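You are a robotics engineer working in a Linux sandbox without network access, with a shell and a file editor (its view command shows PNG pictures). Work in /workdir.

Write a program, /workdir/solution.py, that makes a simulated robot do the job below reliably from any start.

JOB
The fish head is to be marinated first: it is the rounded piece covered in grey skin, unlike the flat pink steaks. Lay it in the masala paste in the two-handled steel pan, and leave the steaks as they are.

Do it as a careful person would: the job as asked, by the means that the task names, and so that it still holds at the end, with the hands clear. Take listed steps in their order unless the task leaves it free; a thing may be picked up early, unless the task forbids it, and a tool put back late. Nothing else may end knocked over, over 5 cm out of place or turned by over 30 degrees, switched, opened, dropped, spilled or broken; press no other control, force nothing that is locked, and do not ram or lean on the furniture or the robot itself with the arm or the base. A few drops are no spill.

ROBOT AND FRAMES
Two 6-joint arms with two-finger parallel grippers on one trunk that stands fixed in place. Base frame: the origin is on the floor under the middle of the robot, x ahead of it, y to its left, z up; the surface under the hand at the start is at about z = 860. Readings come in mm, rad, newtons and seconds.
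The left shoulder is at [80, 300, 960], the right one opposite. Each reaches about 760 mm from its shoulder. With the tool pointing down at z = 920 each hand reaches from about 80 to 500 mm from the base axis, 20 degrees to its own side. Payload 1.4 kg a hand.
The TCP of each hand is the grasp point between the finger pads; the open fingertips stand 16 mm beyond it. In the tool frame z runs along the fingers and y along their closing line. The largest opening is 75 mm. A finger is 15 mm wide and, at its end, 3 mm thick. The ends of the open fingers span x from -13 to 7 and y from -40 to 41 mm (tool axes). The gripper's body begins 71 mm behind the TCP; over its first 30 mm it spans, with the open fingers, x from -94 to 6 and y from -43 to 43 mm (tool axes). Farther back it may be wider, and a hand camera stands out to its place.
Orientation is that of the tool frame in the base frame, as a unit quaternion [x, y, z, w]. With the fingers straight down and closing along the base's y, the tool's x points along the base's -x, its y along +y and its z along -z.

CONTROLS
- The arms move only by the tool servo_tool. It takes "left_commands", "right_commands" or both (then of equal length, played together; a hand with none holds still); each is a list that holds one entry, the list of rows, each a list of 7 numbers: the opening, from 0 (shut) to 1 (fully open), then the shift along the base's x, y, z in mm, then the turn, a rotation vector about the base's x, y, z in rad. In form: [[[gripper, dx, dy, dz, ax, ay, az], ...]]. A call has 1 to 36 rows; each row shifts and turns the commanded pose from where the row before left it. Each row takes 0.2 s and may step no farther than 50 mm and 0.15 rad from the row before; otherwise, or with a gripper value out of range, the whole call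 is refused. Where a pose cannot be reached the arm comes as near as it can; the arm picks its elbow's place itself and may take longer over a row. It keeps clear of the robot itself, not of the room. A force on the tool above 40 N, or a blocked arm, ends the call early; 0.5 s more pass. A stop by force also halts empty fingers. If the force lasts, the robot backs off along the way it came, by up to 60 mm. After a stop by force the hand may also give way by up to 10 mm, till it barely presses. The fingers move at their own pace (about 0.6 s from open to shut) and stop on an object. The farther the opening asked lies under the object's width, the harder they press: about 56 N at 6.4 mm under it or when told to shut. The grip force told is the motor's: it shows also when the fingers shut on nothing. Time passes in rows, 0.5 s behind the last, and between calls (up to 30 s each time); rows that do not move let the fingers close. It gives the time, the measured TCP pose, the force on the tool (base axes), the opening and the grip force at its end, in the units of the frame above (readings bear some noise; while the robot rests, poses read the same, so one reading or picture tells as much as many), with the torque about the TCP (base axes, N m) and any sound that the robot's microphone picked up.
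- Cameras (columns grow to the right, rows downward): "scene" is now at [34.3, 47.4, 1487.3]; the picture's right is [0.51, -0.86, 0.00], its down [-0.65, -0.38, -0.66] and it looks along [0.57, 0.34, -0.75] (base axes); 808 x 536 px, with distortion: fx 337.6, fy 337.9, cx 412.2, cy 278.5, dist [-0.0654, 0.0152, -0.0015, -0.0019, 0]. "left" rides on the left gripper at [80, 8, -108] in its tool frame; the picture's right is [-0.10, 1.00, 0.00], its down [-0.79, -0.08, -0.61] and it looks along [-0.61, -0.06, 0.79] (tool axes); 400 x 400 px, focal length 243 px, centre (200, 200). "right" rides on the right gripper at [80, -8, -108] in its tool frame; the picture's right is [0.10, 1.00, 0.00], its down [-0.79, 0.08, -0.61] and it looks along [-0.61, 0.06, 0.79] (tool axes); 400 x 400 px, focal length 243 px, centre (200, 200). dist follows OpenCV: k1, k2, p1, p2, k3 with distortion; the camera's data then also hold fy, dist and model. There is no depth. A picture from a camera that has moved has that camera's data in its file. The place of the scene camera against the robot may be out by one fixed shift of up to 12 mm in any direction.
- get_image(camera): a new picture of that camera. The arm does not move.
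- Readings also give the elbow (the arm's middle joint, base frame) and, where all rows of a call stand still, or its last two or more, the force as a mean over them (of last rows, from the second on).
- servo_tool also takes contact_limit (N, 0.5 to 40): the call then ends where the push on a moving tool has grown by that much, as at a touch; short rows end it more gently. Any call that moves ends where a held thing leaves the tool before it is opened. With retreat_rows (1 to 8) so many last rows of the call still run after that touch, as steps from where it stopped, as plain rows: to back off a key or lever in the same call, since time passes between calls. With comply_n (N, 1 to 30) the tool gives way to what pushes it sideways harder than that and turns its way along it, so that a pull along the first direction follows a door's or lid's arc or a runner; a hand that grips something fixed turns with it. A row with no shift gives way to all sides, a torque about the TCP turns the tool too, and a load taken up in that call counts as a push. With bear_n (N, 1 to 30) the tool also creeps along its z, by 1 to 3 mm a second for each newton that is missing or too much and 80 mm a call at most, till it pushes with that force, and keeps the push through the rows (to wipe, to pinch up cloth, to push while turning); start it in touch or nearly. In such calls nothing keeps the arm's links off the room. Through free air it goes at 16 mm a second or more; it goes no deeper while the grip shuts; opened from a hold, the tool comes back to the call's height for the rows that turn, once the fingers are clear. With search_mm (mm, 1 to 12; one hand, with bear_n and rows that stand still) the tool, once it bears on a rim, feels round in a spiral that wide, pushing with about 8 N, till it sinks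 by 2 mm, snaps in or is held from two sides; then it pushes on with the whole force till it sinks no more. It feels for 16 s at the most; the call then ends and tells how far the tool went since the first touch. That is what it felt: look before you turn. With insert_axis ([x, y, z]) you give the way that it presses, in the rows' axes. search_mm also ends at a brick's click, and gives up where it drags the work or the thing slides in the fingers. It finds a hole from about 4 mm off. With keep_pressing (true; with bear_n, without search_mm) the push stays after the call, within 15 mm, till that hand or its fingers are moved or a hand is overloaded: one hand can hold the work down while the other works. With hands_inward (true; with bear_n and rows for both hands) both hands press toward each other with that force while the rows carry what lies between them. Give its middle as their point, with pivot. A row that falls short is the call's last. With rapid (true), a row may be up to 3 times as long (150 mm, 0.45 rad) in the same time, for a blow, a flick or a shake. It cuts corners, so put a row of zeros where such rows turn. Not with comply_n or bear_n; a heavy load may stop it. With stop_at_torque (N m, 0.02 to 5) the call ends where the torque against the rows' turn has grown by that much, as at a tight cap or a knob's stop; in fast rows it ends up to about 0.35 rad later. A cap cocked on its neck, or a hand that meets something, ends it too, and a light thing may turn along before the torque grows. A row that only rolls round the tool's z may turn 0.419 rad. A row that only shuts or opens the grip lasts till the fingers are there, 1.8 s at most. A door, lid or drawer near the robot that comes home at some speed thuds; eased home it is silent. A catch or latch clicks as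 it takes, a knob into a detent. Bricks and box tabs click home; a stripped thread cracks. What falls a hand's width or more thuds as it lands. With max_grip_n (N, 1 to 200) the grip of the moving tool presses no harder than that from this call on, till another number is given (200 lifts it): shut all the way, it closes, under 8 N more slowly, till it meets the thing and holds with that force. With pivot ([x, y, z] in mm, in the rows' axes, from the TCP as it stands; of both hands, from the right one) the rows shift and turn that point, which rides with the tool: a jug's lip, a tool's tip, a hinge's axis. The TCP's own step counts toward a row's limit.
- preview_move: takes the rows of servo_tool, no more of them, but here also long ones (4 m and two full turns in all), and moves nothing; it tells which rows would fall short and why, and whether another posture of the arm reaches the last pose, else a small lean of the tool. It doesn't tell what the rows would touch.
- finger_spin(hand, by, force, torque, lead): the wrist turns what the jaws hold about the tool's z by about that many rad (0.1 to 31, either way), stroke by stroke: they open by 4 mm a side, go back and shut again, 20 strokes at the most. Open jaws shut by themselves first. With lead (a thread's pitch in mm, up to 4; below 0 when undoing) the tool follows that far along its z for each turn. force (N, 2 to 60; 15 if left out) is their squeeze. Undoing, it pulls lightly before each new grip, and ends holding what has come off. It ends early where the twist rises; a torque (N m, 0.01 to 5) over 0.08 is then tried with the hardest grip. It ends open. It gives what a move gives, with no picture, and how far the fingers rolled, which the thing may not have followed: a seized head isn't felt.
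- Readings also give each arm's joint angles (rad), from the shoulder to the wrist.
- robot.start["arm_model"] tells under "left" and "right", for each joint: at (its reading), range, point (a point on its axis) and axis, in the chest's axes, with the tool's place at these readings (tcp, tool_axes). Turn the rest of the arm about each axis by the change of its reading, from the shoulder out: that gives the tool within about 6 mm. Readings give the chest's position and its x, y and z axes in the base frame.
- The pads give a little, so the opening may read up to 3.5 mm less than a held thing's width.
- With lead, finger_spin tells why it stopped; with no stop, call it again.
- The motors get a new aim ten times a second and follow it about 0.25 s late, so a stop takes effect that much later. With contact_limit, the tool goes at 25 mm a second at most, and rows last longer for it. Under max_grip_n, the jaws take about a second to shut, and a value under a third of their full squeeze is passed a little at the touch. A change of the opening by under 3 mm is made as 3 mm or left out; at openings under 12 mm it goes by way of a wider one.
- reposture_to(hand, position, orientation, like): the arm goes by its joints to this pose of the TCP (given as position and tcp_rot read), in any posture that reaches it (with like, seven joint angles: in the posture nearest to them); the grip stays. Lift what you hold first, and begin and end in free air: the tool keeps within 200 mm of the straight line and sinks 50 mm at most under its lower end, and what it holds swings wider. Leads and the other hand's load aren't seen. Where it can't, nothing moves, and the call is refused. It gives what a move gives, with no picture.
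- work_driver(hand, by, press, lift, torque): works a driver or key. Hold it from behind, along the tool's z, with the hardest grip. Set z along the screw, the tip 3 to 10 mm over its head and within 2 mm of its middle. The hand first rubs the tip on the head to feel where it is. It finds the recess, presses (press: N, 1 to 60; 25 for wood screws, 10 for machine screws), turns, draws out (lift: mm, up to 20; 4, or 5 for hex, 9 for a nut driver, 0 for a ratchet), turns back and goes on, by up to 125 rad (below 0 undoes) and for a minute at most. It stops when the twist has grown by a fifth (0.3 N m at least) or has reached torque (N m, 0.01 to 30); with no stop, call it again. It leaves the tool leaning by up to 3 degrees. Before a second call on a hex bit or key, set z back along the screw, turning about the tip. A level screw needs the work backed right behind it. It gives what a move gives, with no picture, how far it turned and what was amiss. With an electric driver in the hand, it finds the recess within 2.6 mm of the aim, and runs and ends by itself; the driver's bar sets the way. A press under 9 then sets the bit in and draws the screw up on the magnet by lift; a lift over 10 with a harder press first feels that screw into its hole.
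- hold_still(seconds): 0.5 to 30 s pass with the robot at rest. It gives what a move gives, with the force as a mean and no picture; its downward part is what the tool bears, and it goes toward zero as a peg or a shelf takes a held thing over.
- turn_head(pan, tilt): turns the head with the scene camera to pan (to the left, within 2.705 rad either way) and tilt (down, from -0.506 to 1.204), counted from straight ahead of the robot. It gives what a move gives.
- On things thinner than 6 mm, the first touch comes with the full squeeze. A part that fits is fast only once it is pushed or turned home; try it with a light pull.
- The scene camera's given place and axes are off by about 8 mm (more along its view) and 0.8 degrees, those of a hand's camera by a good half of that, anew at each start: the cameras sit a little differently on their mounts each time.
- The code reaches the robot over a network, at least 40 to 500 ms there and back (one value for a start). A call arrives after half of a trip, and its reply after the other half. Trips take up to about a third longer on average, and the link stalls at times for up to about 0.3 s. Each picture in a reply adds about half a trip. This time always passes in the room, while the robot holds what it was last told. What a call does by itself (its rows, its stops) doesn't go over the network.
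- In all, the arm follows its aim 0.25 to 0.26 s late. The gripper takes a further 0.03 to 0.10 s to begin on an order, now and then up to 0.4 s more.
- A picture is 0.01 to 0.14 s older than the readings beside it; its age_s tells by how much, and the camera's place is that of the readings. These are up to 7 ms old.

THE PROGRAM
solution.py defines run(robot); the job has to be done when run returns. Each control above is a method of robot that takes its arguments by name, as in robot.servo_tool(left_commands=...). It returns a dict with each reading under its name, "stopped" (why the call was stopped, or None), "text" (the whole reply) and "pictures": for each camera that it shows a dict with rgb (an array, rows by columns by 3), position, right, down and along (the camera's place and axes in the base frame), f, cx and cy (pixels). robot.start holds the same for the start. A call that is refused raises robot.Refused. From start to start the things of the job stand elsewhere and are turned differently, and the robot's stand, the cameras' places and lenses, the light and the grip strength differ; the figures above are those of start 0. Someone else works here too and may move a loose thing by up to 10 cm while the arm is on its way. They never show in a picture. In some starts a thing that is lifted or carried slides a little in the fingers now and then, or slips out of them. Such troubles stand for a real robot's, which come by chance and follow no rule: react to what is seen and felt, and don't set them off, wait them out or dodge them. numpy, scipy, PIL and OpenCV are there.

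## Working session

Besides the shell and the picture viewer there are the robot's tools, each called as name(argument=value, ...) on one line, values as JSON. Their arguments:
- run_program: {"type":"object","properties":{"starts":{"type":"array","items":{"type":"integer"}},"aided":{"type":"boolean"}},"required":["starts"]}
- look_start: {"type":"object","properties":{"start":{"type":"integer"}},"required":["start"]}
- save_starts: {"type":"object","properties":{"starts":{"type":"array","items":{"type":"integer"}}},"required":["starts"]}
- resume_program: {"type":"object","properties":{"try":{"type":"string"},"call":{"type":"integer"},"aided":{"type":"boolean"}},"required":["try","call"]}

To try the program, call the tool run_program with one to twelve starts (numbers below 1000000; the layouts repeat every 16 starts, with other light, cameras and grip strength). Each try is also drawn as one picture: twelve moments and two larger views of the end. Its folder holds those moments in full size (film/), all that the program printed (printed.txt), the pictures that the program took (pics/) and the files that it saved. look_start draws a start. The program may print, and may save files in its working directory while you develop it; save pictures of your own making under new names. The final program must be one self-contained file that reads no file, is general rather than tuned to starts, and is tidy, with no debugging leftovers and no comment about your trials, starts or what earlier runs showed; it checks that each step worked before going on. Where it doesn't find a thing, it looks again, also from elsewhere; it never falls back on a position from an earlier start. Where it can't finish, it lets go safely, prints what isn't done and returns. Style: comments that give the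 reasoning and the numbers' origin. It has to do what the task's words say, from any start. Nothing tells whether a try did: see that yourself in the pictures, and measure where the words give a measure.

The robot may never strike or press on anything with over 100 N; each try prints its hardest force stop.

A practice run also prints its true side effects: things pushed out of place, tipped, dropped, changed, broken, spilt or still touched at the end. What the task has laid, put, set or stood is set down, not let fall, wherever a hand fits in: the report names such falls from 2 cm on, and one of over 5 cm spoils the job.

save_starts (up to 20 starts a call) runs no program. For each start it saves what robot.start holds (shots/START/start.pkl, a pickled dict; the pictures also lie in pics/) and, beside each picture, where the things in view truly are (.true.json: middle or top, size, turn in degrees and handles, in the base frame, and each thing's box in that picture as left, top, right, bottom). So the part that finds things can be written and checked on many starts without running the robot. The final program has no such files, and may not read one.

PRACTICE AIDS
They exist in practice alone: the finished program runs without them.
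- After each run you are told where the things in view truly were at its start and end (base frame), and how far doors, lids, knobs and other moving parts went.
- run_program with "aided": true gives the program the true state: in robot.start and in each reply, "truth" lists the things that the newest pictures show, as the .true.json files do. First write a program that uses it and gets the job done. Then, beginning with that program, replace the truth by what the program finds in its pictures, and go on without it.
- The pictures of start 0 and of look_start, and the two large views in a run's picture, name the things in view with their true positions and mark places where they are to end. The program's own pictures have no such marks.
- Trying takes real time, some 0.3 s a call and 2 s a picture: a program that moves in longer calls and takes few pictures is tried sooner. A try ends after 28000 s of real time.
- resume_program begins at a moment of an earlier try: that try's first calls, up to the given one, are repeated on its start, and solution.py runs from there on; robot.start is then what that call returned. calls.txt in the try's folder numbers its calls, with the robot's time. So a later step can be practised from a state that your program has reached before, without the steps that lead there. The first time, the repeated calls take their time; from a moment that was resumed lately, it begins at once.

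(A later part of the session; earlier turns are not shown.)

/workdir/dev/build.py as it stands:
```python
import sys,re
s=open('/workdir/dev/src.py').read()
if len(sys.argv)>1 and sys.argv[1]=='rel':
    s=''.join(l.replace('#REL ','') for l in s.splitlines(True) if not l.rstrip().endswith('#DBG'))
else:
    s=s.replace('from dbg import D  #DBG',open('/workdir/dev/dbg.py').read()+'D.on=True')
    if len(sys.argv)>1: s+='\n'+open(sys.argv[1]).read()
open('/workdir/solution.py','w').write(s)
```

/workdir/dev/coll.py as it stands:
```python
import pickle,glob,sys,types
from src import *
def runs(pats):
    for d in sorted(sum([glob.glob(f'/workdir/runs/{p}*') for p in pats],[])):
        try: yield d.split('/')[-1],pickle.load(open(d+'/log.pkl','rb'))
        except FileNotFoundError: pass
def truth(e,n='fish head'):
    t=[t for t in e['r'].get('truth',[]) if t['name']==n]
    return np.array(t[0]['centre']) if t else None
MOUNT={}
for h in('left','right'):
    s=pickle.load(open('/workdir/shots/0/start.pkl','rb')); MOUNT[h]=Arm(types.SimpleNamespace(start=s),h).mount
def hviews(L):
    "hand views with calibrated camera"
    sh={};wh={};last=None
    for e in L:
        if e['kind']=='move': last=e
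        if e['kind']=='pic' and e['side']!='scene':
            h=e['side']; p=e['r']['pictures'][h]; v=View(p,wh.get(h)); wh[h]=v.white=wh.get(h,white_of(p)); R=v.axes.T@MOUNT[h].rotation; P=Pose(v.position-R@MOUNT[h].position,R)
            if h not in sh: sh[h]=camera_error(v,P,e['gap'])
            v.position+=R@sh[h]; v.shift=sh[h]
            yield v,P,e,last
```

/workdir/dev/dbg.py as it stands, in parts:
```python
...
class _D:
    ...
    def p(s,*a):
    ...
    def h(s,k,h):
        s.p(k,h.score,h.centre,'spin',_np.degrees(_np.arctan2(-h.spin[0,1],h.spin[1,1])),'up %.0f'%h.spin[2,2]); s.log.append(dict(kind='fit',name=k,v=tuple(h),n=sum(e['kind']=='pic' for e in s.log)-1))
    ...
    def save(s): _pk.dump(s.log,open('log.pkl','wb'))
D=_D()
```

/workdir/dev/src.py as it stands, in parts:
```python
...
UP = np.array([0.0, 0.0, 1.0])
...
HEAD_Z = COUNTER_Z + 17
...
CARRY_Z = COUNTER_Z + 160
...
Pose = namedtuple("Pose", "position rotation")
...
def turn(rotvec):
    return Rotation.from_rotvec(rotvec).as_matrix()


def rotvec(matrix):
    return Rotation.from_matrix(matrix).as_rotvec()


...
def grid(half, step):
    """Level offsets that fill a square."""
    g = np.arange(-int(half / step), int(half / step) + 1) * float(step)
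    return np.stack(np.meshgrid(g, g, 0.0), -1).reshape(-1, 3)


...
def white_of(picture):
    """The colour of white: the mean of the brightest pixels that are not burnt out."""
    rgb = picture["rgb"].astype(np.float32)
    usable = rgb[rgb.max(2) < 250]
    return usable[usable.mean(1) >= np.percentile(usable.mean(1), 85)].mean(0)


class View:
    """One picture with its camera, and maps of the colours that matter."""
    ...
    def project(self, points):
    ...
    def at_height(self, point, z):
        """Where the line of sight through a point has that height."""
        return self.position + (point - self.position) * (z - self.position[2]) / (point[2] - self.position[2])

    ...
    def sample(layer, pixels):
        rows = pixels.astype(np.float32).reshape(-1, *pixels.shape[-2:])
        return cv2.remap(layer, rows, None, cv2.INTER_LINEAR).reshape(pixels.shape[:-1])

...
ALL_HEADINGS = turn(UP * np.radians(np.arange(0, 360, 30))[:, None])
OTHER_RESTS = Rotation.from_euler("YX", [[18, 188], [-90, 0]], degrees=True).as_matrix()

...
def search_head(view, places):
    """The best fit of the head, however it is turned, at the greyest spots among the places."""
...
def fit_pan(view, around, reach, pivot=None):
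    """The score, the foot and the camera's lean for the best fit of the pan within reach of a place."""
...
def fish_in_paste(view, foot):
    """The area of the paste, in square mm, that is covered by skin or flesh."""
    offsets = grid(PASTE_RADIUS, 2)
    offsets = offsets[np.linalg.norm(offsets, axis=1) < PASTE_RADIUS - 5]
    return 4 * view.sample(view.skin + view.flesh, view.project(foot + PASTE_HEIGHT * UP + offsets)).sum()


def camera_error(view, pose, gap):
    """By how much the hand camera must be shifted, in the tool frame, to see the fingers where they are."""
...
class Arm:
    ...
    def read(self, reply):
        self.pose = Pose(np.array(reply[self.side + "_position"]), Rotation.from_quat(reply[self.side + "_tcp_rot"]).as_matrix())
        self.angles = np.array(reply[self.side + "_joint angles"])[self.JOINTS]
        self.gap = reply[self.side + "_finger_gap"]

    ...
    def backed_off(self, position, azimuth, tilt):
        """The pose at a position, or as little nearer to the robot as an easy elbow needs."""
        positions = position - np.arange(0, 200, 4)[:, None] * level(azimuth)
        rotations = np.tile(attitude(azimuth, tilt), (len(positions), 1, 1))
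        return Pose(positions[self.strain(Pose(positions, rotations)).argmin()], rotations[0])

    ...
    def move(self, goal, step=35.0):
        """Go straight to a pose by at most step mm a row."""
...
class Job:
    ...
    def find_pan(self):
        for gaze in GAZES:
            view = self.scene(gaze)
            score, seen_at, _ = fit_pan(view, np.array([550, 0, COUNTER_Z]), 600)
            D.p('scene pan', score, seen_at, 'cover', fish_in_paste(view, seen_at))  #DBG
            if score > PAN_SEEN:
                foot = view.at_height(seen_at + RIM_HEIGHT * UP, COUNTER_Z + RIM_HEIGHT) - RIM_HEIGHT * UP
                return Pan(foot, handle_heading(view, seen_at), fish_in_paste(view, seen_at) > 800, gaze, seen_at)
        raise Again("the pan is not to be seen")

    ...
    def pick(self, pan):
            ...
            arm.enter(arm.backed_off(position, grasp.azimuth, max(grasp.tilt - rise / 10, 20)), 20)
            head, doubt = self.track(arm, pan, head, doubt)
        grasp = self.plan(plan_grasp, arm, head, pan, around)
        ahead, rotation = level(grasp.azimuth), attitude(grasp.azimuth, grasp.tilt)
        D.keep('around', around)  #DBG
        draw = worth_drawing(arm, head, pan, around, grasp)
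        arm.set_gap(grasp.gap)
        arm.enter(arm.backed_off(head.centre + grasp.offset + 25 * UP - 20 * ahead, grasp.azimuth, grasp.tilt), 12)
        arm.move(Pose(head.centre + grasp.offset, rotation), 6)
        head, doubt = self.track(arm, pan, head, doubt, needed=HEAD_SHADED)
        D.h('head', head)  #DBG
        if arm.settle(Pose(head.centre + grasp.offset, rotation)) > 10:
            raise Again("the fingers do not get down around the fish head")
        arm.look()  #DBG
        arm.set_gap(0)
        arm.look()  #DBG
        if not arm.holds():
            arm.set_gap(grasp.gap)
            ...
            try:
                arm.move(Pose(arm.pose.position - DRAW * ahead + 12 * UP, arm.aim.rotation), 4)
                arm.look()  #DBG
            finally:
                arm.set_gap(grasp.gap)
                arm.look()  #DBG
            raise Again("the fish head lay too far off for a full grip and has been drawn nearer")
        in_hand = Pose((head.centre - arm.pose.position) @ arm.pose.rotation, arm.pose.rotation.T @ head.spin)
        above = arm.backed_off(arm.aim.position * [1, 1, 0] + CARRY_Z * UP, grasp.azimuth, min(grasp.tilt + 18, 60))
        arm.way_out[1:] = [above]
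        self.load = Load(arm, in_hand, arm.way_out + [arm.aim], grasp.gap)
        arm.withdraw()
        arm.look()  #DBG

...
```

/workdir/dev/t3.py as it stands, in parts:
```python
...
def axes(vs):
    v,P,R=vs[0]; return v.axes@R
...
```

View /workdir/view/m.png

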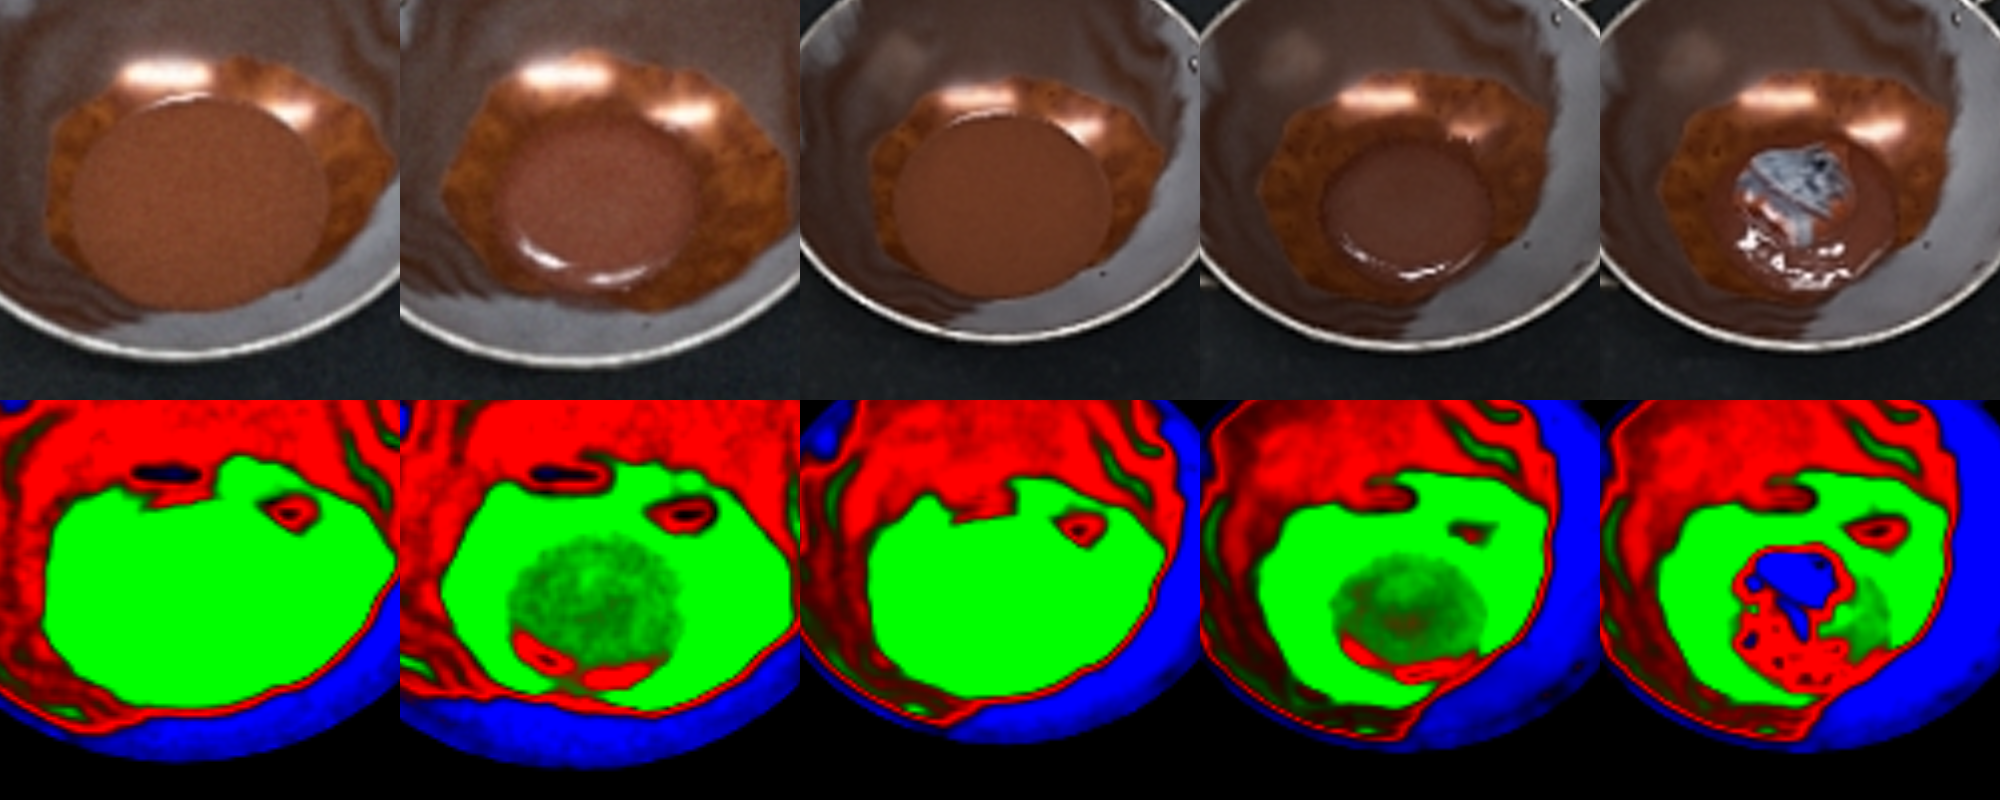

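```bash
cd /workdir/dev; cat > t35.py <<'E'
from coll import *
import re
out=[]
for d,L in runs(['013','014','015','016','017','018','019','02']):
    T=open(f'../runs/{d}/log.txt').read().split('\n'); P=[e for e in L if e['kind']=='pic']; n=None
    for l in T:
        if l.startswith(' pic'): n=int(l.split()[1]); moved='MOVED kadai' in l
        if l.startswith('scene pan') and 'cover' in l:
            f=np.array(re.search(r'\[(.*?)\]',l).group(1).split(),float); v=View(P[n]['r']['pictures']['scene'])
            o=grid(50,2); o=o[np.linalg.norm(o,axis=1)<45]; px=v.project(f+9*UP+o)
            out.append((4*v.sample(v.skin+v.flesh,px).sum(),4*v.sample(v.skin,px).sum(),4*(1-v.sample(v.paste,px)).sum(),d,n,moved))
out.sort()
print('empty',len([o for o in out if o[0]<100]),max(o[1] for o in out if o[0]<100))
for o in out:
    if o[0]>100: print('%.0f/%.0f/%.0f %s:%d%s'%(*o[:3],o[3][:3]+o[3][9:],o[4],'M' if o[5] else ''),end=' | ')
E
python t35.py
```

```text
empty 123 0.0
547/0/2061 021222:27M | 551/0/2096 021201:25M | 594/0/1954 022222:12M | 660/0/2003 022222:39M | 674/0/2029 022222:21M | 687/0/2051 022222:30M | 2548/1346/3275 022201:30 | 2565/1064/3423 018203:30 | 2568/881/3727 018215:30 | 2571/924/3796 020213:30 | 2616/817/3611 0171004:18 | 2620/1149/3485 016202:31 | 2660/868/3762 0171010:18 | 2667/788/3642 0171003:18 | 2668/1063/3970 01572:18 | 2672/981/3502 0171007:18 | 2676/907/3707 0171006:18 | 2681/907/3882 0171011:18 | 2728/1321/4183 01565:18 | 2736/840/3829 021220:30 | 2774/1044/3839 0171008:18 | 2774/802/3805 016206:30 | 2777/1148/4090 01477:11 | 2827/1001/4121 01472:18 | 2828/1759/3731 021219:42 | 2860/1819/3873 020216:30 | 2888/861/3947 0171001:18 | 2888/934/3880 021222:34M | 2893/889/3818 021201:32M | 2912/1077/4038 021225:31 | 2948/971/4082 0171000:18 |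 2963/995/4024 01469:18 | 2978/906/4091 01577:31 | 2990/988/4211 01474:18 | 3011/902/4208 0171002:18 | 3014/938/4295 01584:31 | 3027/1005/4193 020218:30 | 3087/1073/4573 016214:30 | 3199/1250/4753 0171009:18 | 3238/826/4307 022221:45 | 3319/843/4361 0171005:31 | 3480/1232/4838 016200:30 | 
```

```bash
cd /workdir/dev; python - <<'E'
s=open('src.py').read()
def rep(a,b):
    global s
    assert s.count(a)==1,a
    s=s.replace(a,b)
rep('''        above = arm.backed_off(arm.aim.position * [1, 1, 0] + CARRY_Z * UP, grasp.azimuth, min(grasp.tilt + 18, 60))
        arm.way_out[1:] = [above]
''','')
rep('''        arm.move(Pose(head.centre + grasp.offset, rotation), 6)
''','''        above = (head.centre + grasp.offset) * [1, 1, 0] + CARRY_Z * UP
        arm.way_out[1:] = [arm.backed_off(above, grasp.azimuth, min(grasp.tilt + 18, 60))]
        arm.move(Pose(head.centre + grasp.offset, rotation), 6)
''')
rep('[[18, 188], [-90, 0]]','[[18, 188], [-90, 0], [0, 90], [0, -90]]')
rep('view.sample(view.skin + view.flesh, view.project(foot','view.sample(view.skin, view.project(foot')
rep('fish_in_paste(view, seen_at) > 800','fish_in_paste(view, seen_at) > 250')
open('src.py','w').write(s)
E
cat > t36.py <<'E'
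from coll import *
import re,src,time
def up(h): return 'up %s'%h.spin[2].round(1)
places = np.array([550, 0, HEAD_Z]) + grid(600, 40); places = places[(places[:, 0] > 250) & (places[:, 0] < 900)]
for d,L in runs(['022_start222']):
    P=[e for e in L if e['kind']=='pic']
    for n in (13,14,15):
        v=View(P[n]['r']['pictures']['scene']); t=time.time(); h=search_head(v,places); print(n,'%.2f'%h.score,v.at_height(h.centre,877).round(),up(h),'%.1fs'%(time.time()-t))
    w=white_of(P[2]['r']['pictures']['left'])
    for n in (18,19,20):
        v=View(P[n]['r']['pictures']['left'],w,2); v.position,v.axes=P[n]['cam']; h=search_head(v,np.array([690,60,877.])+grid(120,40)); print(n,'%.2f'%h.score,h.centre.round(),up(h))
E
python t36.py
```

```text
13 0.53 [431. 557. 877.] up [0. 0. 1.] 5.7s
14 0.55 [420. 524. 877.] up [0. 0. 1.] 5.8s
15 0.57 [ 436. -382.  877.] up [0. 1. 0.] 5.6s
18 0.60 [831.  31. 893.] up [-0.3 -0.1 -0.9]
19 0.63 [822.  27. 896.] up [-0.3 -0.1 -0.9]
20 0.56 [718.  -2. 883.] up [-0.3 -0.1 -0.9]
```

```bash
cd /workdir/dev; sed -i 's/\[\[18, 188\], \[-90, 0\], \[0, 90\], \[0, -90\]\]/[[18, 188], [-90, 0]]/' src.py; grep -n OTHER_RESTS src.py; cat > t37.py <<'E'
from coll import *
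for d,L in runs(['018_start213','017_start100','018_start20','018_start21']):
    P=[e for e in L if e['kind']=='pic']; e=P[2]; h=e['side']; p=e['r']['pictures'][h]
    v0=View(p); R=v0.axes.T@MOUNT[h].rotation; T=Pose(v0.position-R@MOUNT[h].position,R); sh=camera_error(v0,T,e['gap'])
    v=View(p,None,3); v.position+=R@(sh if sh is not None else np.zeros(3))
    s=View(P[0]['r']['pictures']['scene']); _,f,_=fit_pan(s,np.array([550,0,860.]),600); f=s.at_height(f+72*UP,932)-72*UP
    sc,f2,lean=fit_pan(v,f,60,T.position); t=truth(e,'kadai pan')
    print(d,h,'%.2f'%sc,'lean',np.degrees(lean).round(1),'foot',f2.round(),'true',t)
E
python t37.py
```

```text
209:OTHER_RESTS = Rotation.from_euler("YX", [[18, 188], [-90, 0]], degrees=True).as_matrix()
269:    tumbled = fit_head(view, places, np.vstack([ALL_HEADINGS @ rest for rest in OTHER_RESTS]))
017_start1000 left 0.89 lean [6.  0.7 0. ] foot [449. -48. 874.] true None
017_start1001 left 0.95 lean [0.7 0.5 0. ] foot [442.   9. 863.] true None
017_start1002 left 0.87 lean [2.5 4.4 0. ] foot [ 447. -158.  867.] true None
017_start1003 left 0.95 lean [ 1.6 -0.4  0. ] foot [ 394. -110.  865.] true None
017_start1004 left 0.99 lean [-0.3 -0.3  0. ] foot [427. -50. 864.] true None
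017_start1005 left 0.93 lean [-0.3 -0.6  0. ] foot [451.  63. 860.] true None
017_start1006 left 0.92 lean [0.4 1.3 0. ] foot [449.  33. 864.] true None
017_start1007 left 0.96 lean [1.1 1.9 0. ] foot [409. -77. 868.] true None
017_start1008 left 0.92 lean [1.3 2.4 0. ] foot [439.   5. 869.] true None
017_start1009 right 0.92 lean [1.9 2.3 0. ] foot [ 383. -175.  865.] true None
018_start201 left 0.93 lean [0.6 1.3 0. ] foot [442.   8. 862.] true [440.   8. 907.]
018_start203 left 0.97 lean [ 1.3 -0.1  0. ] foot [ 394. -109.  866.] true [ 394. -107.  907.]
018_start209 right 0.94 lean [1.7 2.5 0. ] foot [ 385. -175.  864.] true [ 384. -183.  907.]
018_start213 left 0.95 lean [3.9 0.1 0. ] foot [ 400. -108.  868.] true [ 401. -103.  907.]
018_start213 left 0.95 lean [3.9 0.1 0. ] foot [ 400. -108.  868.] true [ 401. -103.  907.]
018_start215 left 0.94 lean [1.8 1.6 0. ] foot [ 396. -100.  869.] true [399. -92. 907.]
018_start216 left 0.92 lean [5.8 0.6 0. ] foot [451. -49. 874.] true [453. -42. 907.]
```

```bash
cd /workdir/dev; grep -n -E "hand pan|pic .* right|far |near " ../runs/018_start213/log.txt | head -20 | cut -c1-150; cat > t37.py <<'E'
from coll import *
for d,L in runs(['018_start213']):
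  P=[e for e in L if e['kind']=='pic']
  for n,e in enumerate(P):
    if e['side']!='right': continue
    h=e['side']; p=e['r']['pictures'][h]
    v0=View(p); R=v0.axes.T@MOUNT[h].rotation; T=Pose(v0.position-R@MOUNT[h].position,R); sh=camera_error(v0,T,e['gap'])
    v=View(p,None,3); v.position+=R@(sh if sh is not None else np.zeros(3))
    s=View(P[0]['r']['pictures']['scene']); _,f,_=fit_pan(s,np.array([550,0,860.]),600); f=s.at_height(f+72*UP,932)-72*UP
    sc,f2,lean=fit_pan(v,f,60,T.position); t=truth(e,'kadai pan')
    print(d,n,h,'%.2f'%sc,'lean',np.degrees(lean).round(1),'foot',f2.round(),'true',t,T.position.round())
E
python t37.py
```

```text
15:hand pan 0.95 [400 -117 874] was [406 -99 860]
20:far 0.91 [702 152 897] 0.00
26:near 0.81 [704 155 894] 0.02
30:near 0.85 [705 152 890] -0.02
36:near 0.77 [709 149 886] -0.05
66: pic 16 right [645 161 880] [401 -103 907]
69:hand pan 0.84 [426 -77 904] was [406 -99 860]
73: pic 18 right [645 161 880] [401 -103 907]
74:far 0.50 [598 25.6 926] 1.32
76: pic 19 right [645 161 880] [401 -103 907]
77:far 0.55 [599 9.2 904] 1.03
79: pic 20 right [645 161 880] [401 -103 907]
80:far 0.38 [701 -181 932] 1.79
94: pic 25 right [645 161 880] [401 -103 907]
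96:hand pan 0.62 [436 -58 894] was [406 -99 860]
100: pic 27 right [645 161 880] [401 -103 907]
101:far 0.52 [611 48 919] 3.46
103: pic 28 right [645 161 880] [401 -103 907]
104:far 0.58 [565 42 897] 0.41
106: pic 29 right [645 161 880] [401 -103 907]
018_start213 16 right 0.83 lean [-3.6 10.8  0. ] foot [402. -83. 884.] true [ 401. -103.  907.] [ 328. -147. 1021.]
018_start213 18 right 0.67 lean [-4.7  6.7  0. ] foot [427. -94. 887.] true [ 401. -103.  907.] [ 411. -171. 1083.]
018_start213 19 right 0.98 lean [-2.1 10.3  0. ] foot [409. -93. 877.] true [ 401. -103.  907.] [ 378. -182. 1086.]
018_start213 20 right 0.30 lean [ -2.7 -38.4   0. ] foot [810. 102. 753.] true [ 401. -103.  907.] [ 540. -119. 1070.]
018_start213 25 right 0.85 lean [-3.7 10.9  0. ] foot [402. -83. 883.] true [ 401. -103.  907.] [ 328. -146. 1023.]
018_start213 27 right 0.65 lean [-6.5  5.8  0. ] foot [435. -93. 881.] true [ 401. -103.  907.] [ 421. -157. 1070.]
018_start213 28 right 0.83 lean [-2.7  8.4  0. ] foot [415. -89. 879.] true [ 401. -103.  907.] [ 419. -158. 1076.]
018_start213 29 right 0.37 lean [-13.6   9.8   0. ] foot [462. -75. 889.] true [ 401. -103.  907.] [ 538. -101. 1054.]
018_start213 34 right 0.83 lean [-3.6 10.9  0. ] foot [402. -83. 884.] true [ 401. -103.  907.] [ 326. -148. 1019.]
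```

```bash
cd /workdir/dev; cat > x_skew.py <<'E'
class Skewed:
    "readings and commands as if the wrist were bent by a further few degrees"
    def __init__(s, r):
        s.r, s.Refused = r, r.Refused
        rng = np.random.default_rng(int(abs(sum(r.start['left_position']) * 10 + r.start['pictures']['scene']['f'] * 100)))
        a = rng.uniform(0, 2 * np.pi); w = np.radians(5) * np.array([np.cos(a), np.sin(a), 0]); s.R = turn(w)
        c = np.array([0, 0, -150.]); s.t = c - s.R @ c
        D.p('SKEW', np.degrees(w))
        s.aim = {h: s.pose(r.start, h) for h in ('left', 'right')}
        s.start = s.fix(r.start)
    def pose(s, o, h): return Pose(np.array(o[h + '_position']), Rotation.from_quat(o[h + '_tcp_rot']).as_matrix())
    def fwd(s, P): return Pose(P.position + P.rotation @ s.t, P.rotation @ s.R)
    def inv(s, P): R = P.rotation @ s.R.T; return Pose(P.position - R @ s.t, R)
    def fix(s, o):
        o = dict(o); o['pictures'] = dict(o.get('pictures', {}))
        for h in ('left', 'right'):
            if h + '_position' in o:
                P = s.pose(o, h); setattr(s, h, P); Q = s.fwd(P)
                o[h + '_position'] = Q.position.tolist(); o[h + '_tcp_rot'] = Rotation.from_matrix(Q.rotation).as_quat().tolist()
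            if h in o['pictures']:
                P = getattr(s, h); Q = s.fwd(P); M = Q.rotation @ P.rotation.T; p = o['pictures'][h] = dict(o['pictures'][h])
                p['position'] = Q.position + M @ (np.array(p['position']) - P.position)
                for k in ('right', 'down', 'along'): p[k] = M @ np.array(p[k])
        if 'arm_model' in o:
            o['arm_model'] = {h: dict(m) if isinstance(m, dict) else m for h, m in o['arm_model'].items()}
            for h in ('left', 'right'):
                m = o['arm_model'][h]; Q = s.fwd(Pose(np.array(m['tcp']), np.transpose(m['tool_axes'])))
                m['tcp'], m['tool_axes'] = Q.position, Q.rotation.T
        return o
    def get_image(s, **k): return s.fix(s.r.get_image(**k))
    def turn_head(s, **k): return s.fix(s.r.turn_head(**k))
    def servo_tool(s, **k):
        h = 'left' if 'left_commands' in k else 'right'; rows = []
        for row in k[h + '_commands'][0]:
            Q = s.fwd(s.aim[h]); P = s.inv(Pose(Q.position + row[1:4], turn(row[4:]) @ Q.rotation))
            rows.append([row[0], *(P.position - s.aim[h].position).tolist(), *rotvec(P.rotation @ s.aim[h].rotation.T).tolist()]); s.aim[h] = P
            if not any(row[1:]): rows[-1][1:] = [0] * 6
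        o = s.r.servo_tool(**{**k, h + '_commands': [rows]})
        if o['stopped'] or 'out of reach' in o['text']: s.aim[h] = s.pose(o, h)
        return s.fix(o)
def run(robot):
    try: Job(Skewed(robot)).run()
    finally: D.save()
E
python build.py x_skew.py
```

```text
(no output)
```

run_program(starts=[400,401,404,413,407,410], aided=true)

```text
start 400: the program ran to its end; ended at 78 s after 46 calls; force stops 0; side effects: none; picture: runs/023_start400/film.png
truly, at the start (base frame, mm): fish head middle [707.0, 55.0, 877.0]; kadai top [440.0, 8.0, 864.0], turned -176.0 degrees; cumin cup middle [613.0, -399.0, 885.0], turned -90.0 degrees; mustard cup middle [652.0, -351.0, 885.0], turned -90.0 degrees; garam masala cup middle [635.0, -458.0, 885.0], turned -90.0 degrees; kadai pan middle [440.0, 8.0, 907.0], turned -176.0 degrees; chilli cup middle [674.0, -409.0, 885.0], turned -90.0 degrees; round spice box middle [674.0, -409.0, 890.0], turned -90.0 degrees; coriander cup middle [713.0, -361.0, 885.0], turned -90.0 degrees; black pepper cup middle [696.0, -467.0, 884.0], turned -90.0 degrees; top counter unit drawer middle [521.0, 585.0, 736.0], slid to 0.0 (shut 0.0, open 475.0); turmeric cup middle [735.0, -419.0, 885.0], turned -90.0 degrees; spice spoon middle [737.0, -431.0, 907.0], turned -110.0 degrees; semolina plate middle [715.0, 480.0, 873.0], turned -90.0 degrees; bag of flour middle [511.0, 134.0, 568.0], turned -90.0 degrees; spice box lid middle [626.0, -651.0, 874.0], turned -90.0 degrees
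truly, at the end (base frame, mm): fish head middle [442.0, 13.0, 878.0]; kadai top [440.0, 8.0, 864.0], turned -176.0 degrees; cumin cup middle [613.0, -399.0, 885.0], turned -90.0 degrees; kadai pan middle [440.0, 8.0, 907.0], turned -176.0 degrees; mustard cup middle [652.0, -351.0, 885.0], turned -90.0 degrees; garam masala cup middle [635.0, -458.0, 885.0], turned -90.0 degrees; chilli cup middle [674.0, -409.0, 885.0], turned -90.0 degrees; round spice box middle [674.0, -409.0, 890.0], turned -90.0 degrees; coriander cup middle [713.0, -361.0, 885.0], turned -90.0 degrees; black pepper cup middle [696.0, -467.0, 884.0], turned -90.0 degrees; top counter unit drawer middle [521.0, 585.0, 736.0], slid to 0.0 (shut 0.0, open 475.0)
truly, parts that move: top counter unit drawer slides from 0 (shut) to 475 (open) mm: 0 at the start, 0 to 0 on the way, 0 at the end; left stove knob turns from 0 (shut) to 170 (open) degrees: 0 at the start, 0 to 0 on the way, 0 at the end; right stove knob turns from 0 (shut) to 170 (open) degrees: 0 at the start, 0 to 0 on the way, 0 at the end
Done: the fish head lies in the paste.

start 401: the program ran to its end; ended at 94 s after 46 calls; force stops 0; side effects: none; picture: runs/023_start401/film.png
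truly, at the start (base frame, mm): fish head middle [707.0, -145.0, 877.0]; kadai top [384.0, -183.0, 864.0], turned 3.0 degrees; kadai pan middle [384.0, -183.0, 907.0], turned 3.0 degrees; top counter unit drawer middle [521.0, 385.0, 736.0], slid to 0.0 (shut 0.0, open 475.0); large fish steak middle [748.0, -203.0, 871.0]; blue work mat middle [784.0, -333.0, 861.0], turned -90.0 degrees; large fish steak middle [789.0, -275.0, 872.0]; steel chopping board middle [787.0, -200.0, 862.0], turned -90.0 degrees; semolina plate middle [715.0, 280.0, 873.0], turned -90.0 degrees; medium fish steak middle [822.0, -220.0, 871.0]; second counter unit drawer middle [521.0, 385.0, 591.0], slid to 0.0 (shut 0.0, open 475.0); small fish steak middle [806.0, -145.0, 873.0]; round spice box middle [674.0, -609.0, 890.0], turned -90.0 degrees; medium fish steak middle [875.0, -178.0, 873.0]; small fish steak middle [897.0, -273.0, 872.0]; small fish steak middle [863.0, -141.0, 871.0]
truly, at the end (base frame, mm): fish head middle [381.0, -180.0, 878.0]; kadai top [384.0, -183.0, 864.0], turned 3.0 degrees; kadai pan middle [384.0, -183.0, 907.0], turned 3.0 degrees; top counter unit drawer middle [521.0, 385.0, 736.0], slid to 0.0 (shut 0.0, open 475.0); cumin cup middle [613.0, -599.0, 885.0], turned -90.0 degrees; mustard cup middle [652.0, -551.0, 885.0], turned -90.0 degrees
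truly, parts that move: top counter unit drawer slides from 0 (shut) to 475 (open) mm: 0 at the start, 0 to 0 on the way, 0 at the end; second counter unit drawer slides from 0 (shut) to 475 (open) mm: 0 at the start, 0 to 0 on the way, 0 at the end; left stove knob turns from 0 (shut) to 170 (open) degrees: 0 at the start, 0 to 0 on the way, 0 at the end; right stove knob turns from 0 (shut) to 170 (open) degrees: 0 at the start, 0 to 0 on the way, 0 at the end; left counter cupboard door turns from 0 (shut) to 108 (open) degrees: 0 at the start, 0 to 0 on the way, 0 at the end
Done: the fish head lies in the paste.

start 404: the program ran to its end; ended at 146 s after 78 calls; force stops 0; side effects: none; picture: runs/023_start404/film.png
truly, at the start (base frame, mm): fish head middle [757.0, 105.0, 877.0]; kadai top [460.0, -27.0, 864.0], turned -93.0 degrees; cumin cup middle [663.0, -349.0, 885.0], turned -90.0 degrees; kadai pan middle [460.0, -27.0, 907.0], turned -93.0 degrees; mustard cup middle [702.0, -301.0, 885.0], turned -90.0 degrees; garam masala cup middle [685.0, -408.0, 885.0], turned -90.0 degrees; chilli cup middle [724.0, -359.0, 885.0], turned -90.0 degrees; round spice box middle [724.0, -359.0, 890.0], turned -90.0 degrees; coriander cup middle [763.0, -311.0, 885.0], turned -90.0 degrees; black pepper cup middle [746.0, -417.0, 884.0], turned -90.0 degrees; bag of flour middle [561.0, 184.0, 568.0], turned -90.0 degrees; turmeric cup middle [785.0, -369.0, 885.0], turned -90.0 degrees; spice spoon middle [787.0, -381.0, 907.0], turned -110.0 degrees; top counter unit drawer middle [571.0, 635.0, 736.0], slid to 0.0 (shut 0.0, open 475.0); spice box lid middle [676.0, -601.0, 874.0], turned -90.0 degrees; semolina plate middle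 [765.0, 530.0, 873.0], turned -90.0 degrees
truly, at the end (base frame, mm): fish head middle [454.0, -21.0, 878.0]; kadai top [460.0, -27.0, 864.0], turned -93.0 degrees; kadai pan middle [460.0, -27.0, 907.0], turned -93.0 degrees; cumin cup middle [663.0, -349.0, 885.0], turned -90.0 degrees; garam masala cup middle [685.0, -408.0, 885.0], turned -90.0 degrees; mustard cup middle [702.0, -301.0, 885.0], turned -90.0 degrees; chilli cup middle [724.0, -359.0, 885.0], turned -90.0 degrees; round spice box middle [724.0, -359.0, 890.0], turned -90.0 degrees
truly, parts that move: top counter unit drawer slides from 0 (shut) to 475 (open) mm: 0 at the start, 0 to 0 on the way, 0 at the end; left stove knob turns from 0 (shut) to 170 (open) degrees: 0 at the start, 0 to 0 on the way, 0 at the end; right stove knob turns from 0 (shut) to 170 (open) degrees: 0 at the start, 0 to 0 on the way, 0 at the end; left counter cupboard door turns from 0 (shut) to 108 (open) degrees: 0 at the start, 0 to 0 on the way, 0 at the end
Looking again: the fish head lay too far off for a full grip and has been drawn nearer.
Done: the fish head lies in the paste.

start 413: the program ran to its end; ended at 209 s after 109 calls; force stops 0; side effects: none; picture: runs/023_start413/film.png
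truly, at the start (base frame, mm): fish head middle [757.0, 105.0, 877.0]; kadai top [452.0, 64.0, 864.0], turned 22.0 degrees; kadai pan middle [452.0, 64.0, 907.0], turned 22.0 degrees; cumin cup middle [663.0, -349.0, 885.0], turned -90.0 degrees; mustard cup middle [702.0, -301.0, 885.0], turned -90.0 degrees; chilli cup middle [724.0, -359.0, 885.0], turned -90.0 degrees; round spice box middle [724.0, -359.0, 890.0], turned -90.0 degrees; coriander cup middle [763.0, -311.0, 885.0], turned -90.0 degrees; black pepper cup middle [746.0, -417.0, 884.0], turned -90.0 degrees; bag of flour middle [561.0, 184.0, 568.0], turned -90.0 degrees; turmeric cup middle [785.0, -369.0, 885.0], turned -90.0 degrees; spice spoon middle [787.0, -381.0, 907.0], turned -110.0 degrees; top counter unit drawer middle [571.0, 635.0, 736.0], slid to 0.0 (shut 0.0, open 475.0); spice box lid middle [676.0, -601.0, 874.0], turned -90.0 degrees; semolina plate middle [765.0, 530.0, 873.0], turned -90.0 degrees
truly, at the end (base frame, mm): fish head middle [439.0, 68.0, 878.0]; kadai top [452.0, 64.0, 864.0], turned 22.0 degrees; kadai pan middle [452.0, 64.0, 907.0], turned 22.0 degrees; cumin cup middle [663.0, -349.0, 885.0], turned -90.0 degrees; garam masala cup middle [685.0, -408.0, 885.0], turned -90.0 degrees; mustard cup middle [702.0, -301.0, 885.0], turned -90.0 degrees
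truly, parts that move: top counter unit drawer slides from 0 (shut) to 475 (open) mm: 0 at the start, 0 to 0 on the way, 0 at the end; left stove knob turns from 0 (shut) to 170 (open) degrees: 0 at the start, 0 to 0 on the way, 0 at the end; right stove knob turns from 0 (shut) to 170 (open) degrees: 0 at the start, 0 to 0 on the way, 0 at the end; left counter cupboard door turns from 0 (shut) to 108 (open) degrees: 0 at the start, 0 to 0 on the way, 0 at the end
Looking again: the fish head lay too far off for a full grip and has been drawn nearer.
Looking again: the fish head lay too far off for a full grip and has been drawn nearer.
Done: the fish head lies in the paste.

start 407: the program ran to its end; ended at 78 s after 46 calls; force stops 0; side effects: none; picture: runs/023_start407/film.png
truly, at the start (base frame, mm): fish head middle [707.0, 55.0, 877.0]; kadai top [399.0, -92.0, 864.0], turned 88.0 degrees; kadai pan middle [399.0, -92.0, 907.0], turned 88.0 degrees; mustard cup middle [652.0, -351.0, 885.0], turned -90.0 degrees; garam masala cup middle [635.0, -458.0, 885.0], turned -90.0 degrees; chilli cup middle [674.0, -409.0, 885.0], turned -90.0 degrees; round spice box middle [674.0, -409.0, 890.0], turned -90.0 degrees; coriander cup middle [713.0, -361.0, 885.0], turned -90.0 degrees; black pepper cup middle [696.0, -467.0, 884.0], turned -90.0 degrees; top counter unit drawer middle [521.0, 585.0, 736.0], slid to 0.0 (shut 0.0, open 475.0); turmeric cup middle [735.0, -419.0, 885.0], turned -90.0 degrees; spice spoon middle [737.0, -431.0, 907.0], turned -110.0 degrees; semolina plate middle [715.0, 480.0, 873.0], turned -90.0 degrees; bag of flour middle [511.0, 134.0, 568.0], turned -90.0 degrees; spice box lid middle [626.0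, -651.0, 874.0], turned -90.0 degrees; blue work mat middle [784.0, -133.0, 861.0], turned -90.0 degrees
truly, at the end (base frame, mm): fish head middle [396.0, -89.0, 878.0]; kadai top [399.0, -92.0, 864.0], turned 88.0 degrees; kadai pan middle [399.0, -92.0, 907.0], turned 88.0 degrees; cumin cup middle [613.0, -399.0, 885.0], turned -90.0 degrees; mustard cup middle [652.0, -351.0, 885.0], turned -90.0 degrees; garam masala cup middle [635.0, -458.0, 885.0], turned -90.0 degrees; chilli cup middle [674.0, -409.0, 885.0], turned -90.0 degrees; round spice box middle [674.0, -409.0, 890.0], turned -90.0 degrees; top counter unit drawer middle [521.0, 585.0, 736.0], slid to 0.0 (shut 0.0, open 475.0); coriander cup middle [713.0, -361.0, 885.0], turned -90.0 degrees; black pepper cup middle [696.0, -467.0, 884.0], turned -90.0 degrees
truly, parts that move: top counter unit drawer slides from 0 (shut) to 475 (open) mm: 0 at the start, 0 to 0 on the way, 0 at the end; left stove knob turns from 0 (shut) to 170 (open) degrees: 0 at the start, 0 to 0 on the way, 0 at the end; left counter cupboard door turns from 0 (shut) to 108 (open) degrees: 0 at the start, 0 to 0 on the way, 0 at the end
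Done: the fish head lies in the paste.

start 410: the program ran to its end; ended at 88 s after 45 calls; force stops 0; side effects: none; picture: runs/023_start410/film.png
truly, at the start (base frame, mm): fish head middle [707.0, 55.0, 877.0]; kadai top [451.0, -142.0, 864.0], turned -3.0 degrees; kadai pan middle [451.0, -142.0, 907.0], turned -3.0 degrees; cumin cup middle [613.0, -399.0, 885.0], turned -90.0 degrees; top counter unit drawer middle [521.0, 585.0, 736.0], slid to 0.0 (shut 0.0, open 475.0); mustard cup middle [652.0, -351.0, 885.0], turned -90.0 degrees; semolina plate middle [715.0, 480.0, 873.0], turned -90.0 degrees; garam masala cup middle [635.0, -458.0, 885.0], turned -90.0 degrees; chilli cup middle [674.0, -409.0, 885.0], turned -90.0 degrees; round spice box middle [674.0, -409.0, 890.0], turned -90.0 degrees; bag of flour middle [511.0, 134.0, 568.0], turned -90.0 degrees; coriander cup middle [713.0, -361.0, 885.0], turned -90.0 degrees; black pepper cup middle [696.0, -467.0, 884.0], turned -90.0 degrees; second counter unit drawer middle [521.0, 585.0, 591.0], slid to 0.0 (shut 0.0, open 475.0); green leaf platter middle [822.0, 186.0, 874.0], turned -90.0 degrees; turmeric cup middle [735.0, -419.0, 885.0], turned -90.0 degrees
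truly, at the end (base frame, mm): fish head middle [448.0, -139.0, 878.0]; kadai top [451.0, -142.0, 864.0], turned -3.0 degrees; kadai pan middle [451.0, -142.0, 907.0], turned -3.0 degrees; cumin cup middle [613.0, -399.0, 885.0], turned -90.0 degrees; mustard cup middle [652.0, -351.0, 885.0], turned -90.0 degrees; garam masala cup middle [635.0, -458.0, 885.0], turned -90.0 degrees; chilli cup middle [674.0, -409.0, 885.0], turned -90.0 degrees; round spice box middle [674.0, -409.0, 890.0], turned -90.0 degrees; coriander cup middle [713.0, -361.0, 885.0], turned -90.0 degrees; black pepper cup middle [696.0, -467.0, 884.0], turned -90.0 degrees; top counter unit drawer middle [521.0, 585.0, 736.0], slid to 0.0 (shut 0.0, open 475.0)
truly, parts that move: top counter unit drawer slides from 0 (shut) to 475 (open) mm: 0 at the start, 0 to 0 on the way, 0 at the end; second counter unit drawer slides from 0 (shut) to 475 (open) mm: 0 at the start, 0 to 0 on the way, 0 at the end; left stove knob turns from 0 (shut) to 170 (open) degrees: 0 at the start, 0 to 0 on the way, 0 at the end; right stove knob turns from 0 (shut) to 170 (open) degrees: 0 at the start, 0 to 0 on the way, 0 at the end
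Done: the fish head lies in the paste.
```

```bash
cd /workdir; python dev/sumr.py 023; for d in runs/023*; do echo $d $(grep -h SKEW $d/log.txt) $(grep -h -B1 "hand pan" $d/log.txt | grep lean) $(grep -h MOVED $d/log.txt | sed 's/.*MOVED/MOVED/' | sort | uniq | tail -3); done
```

```text
023_start400 sc 0.89 far 0.89[711 72 881] near 0.80 0.77 0.48 | left 3.35 weak 0.25 yaw -10 tilt 58 short 8 h 7 gap 67 room 11 clear 43 strain 0
     miss [-0.7 -0.2 0.4] [0.2 -0.8 -1.6] ez 19 el 0.79 gaps 36 36 36 there 0.70 hp 0.95 cov 0.00 919  
023_start401 sc 0.87 far 1.00[712 -153 884] near 0.92 0.89 0.74 | right 6.67 weak 0.25 yaw -35 tilt 58 short 8 h 7 gap 65 room 4.46 clear 39 strain 0
     miss [-0.4 0.0 0.4] [-0.4 1.1 -2.0] ez 19 el 0.79 gaps 38 35 35 there 0.74 hp 0.92 cov 0.00 1066  
023_start404 sc 0.91 0.89 far 0.91[746 92 875] 0.85[719 103 877] near 0.85 0.77 0.76 0.86 0.89 0.82 | left 1.62 weak 0.06 yaw 10 tilt 58 short 5 h 7.60 gap 66 room 13 clear 56 strain 0
     miss [0.0 -0.8 -2.0] [0.8 -0.1 -1.7] [0.1 -1.0 -1.7] ez 17 el 0.58 gaps 35 35 32 there 0.61 hp 0.95 0.96 cov 0.00 0.00 907  Looking again: the fish head lay too far off for a full grip and has been drawn nearer.
023_start407 sc 0.91 far 0.88[691 46 882] near 0.81 0.85 0.57 | left 4.03 weak 1 yaw -10 tilt 52 short 11 h 7 gap 65 room 10 clear 137 strain 0.07
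     miss [-0.1 0.1 -0.7] [0.6 -0.3 -0.5] ez 18 el 0.72 gaps 36 36 36 there 0.54 hp 0.98 cov 0.00 970  
023_start410 sc 0.91 far 0.91[697 56 887] near 0.81 0.87 0.64 | left 4.15 weak 1 yaw -10 tilt 52 short 11 h 7 gap 66 room 10 clear 138 strain 0.01
     miss [0.8 0.2 -1.8] [0.3 -1.1 -0.9] ez 20 el 0.73 gaps 36 36 36 there 0.62 hp 1.01 cov 0.00 890  
023_start413 sc 0.91 0.93 0.89 far 0.90[762 99 885] 0.85[738 111 886] 0.90[710 118 889] near 0.89 0.85 0.69 0.78 0.87 0.58 0.84 0.79 0.63 | left 2.32 weak 0 yaw -10 tilt 58 short 5 h 7 gap 65 room 23 clear 38 strain 0
     miss [1.6 -0.7 2.0] [0.4 0.1 0.7] [-0.5 0.7 -2.1] [0.8 -0.9 0.9] ez 20 el 0.59 gaps 25 21 37 there 0.61 hp 0.92 0.93 0.92 cov 0.00 0.00 0.00 1020  Looking again: the fish head lay too far off for a full grip and has been drawn nearer. / Looking again: the fish head lay too far off for a full grip and has been drawn nearer.
runs/023_start400 SKEW [-4.9 0.9 0.0] lean [-2.8 4.4]
runs/023_start401 SKEW [4.8 -1.5 0.0] lean [5.4 5.0]
runs/023_start404 SKEW [4.6 2.0 0.0] lean [0.9 -4.0] lean [0.2 -0.1]
runs/023_start407 SKEW [3.9 3.2 0.0] lean [2.5 -3.1]
runs/023_start410 SKEW [-1.5 4.8 0.0] lean [-3.1 2.1]
runs/023_start413 SKEW [1.3 -4.8 0.0] lean [3.2 2.4] lean [-0.0 -0.1] lean [-0.2 0.0]
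```

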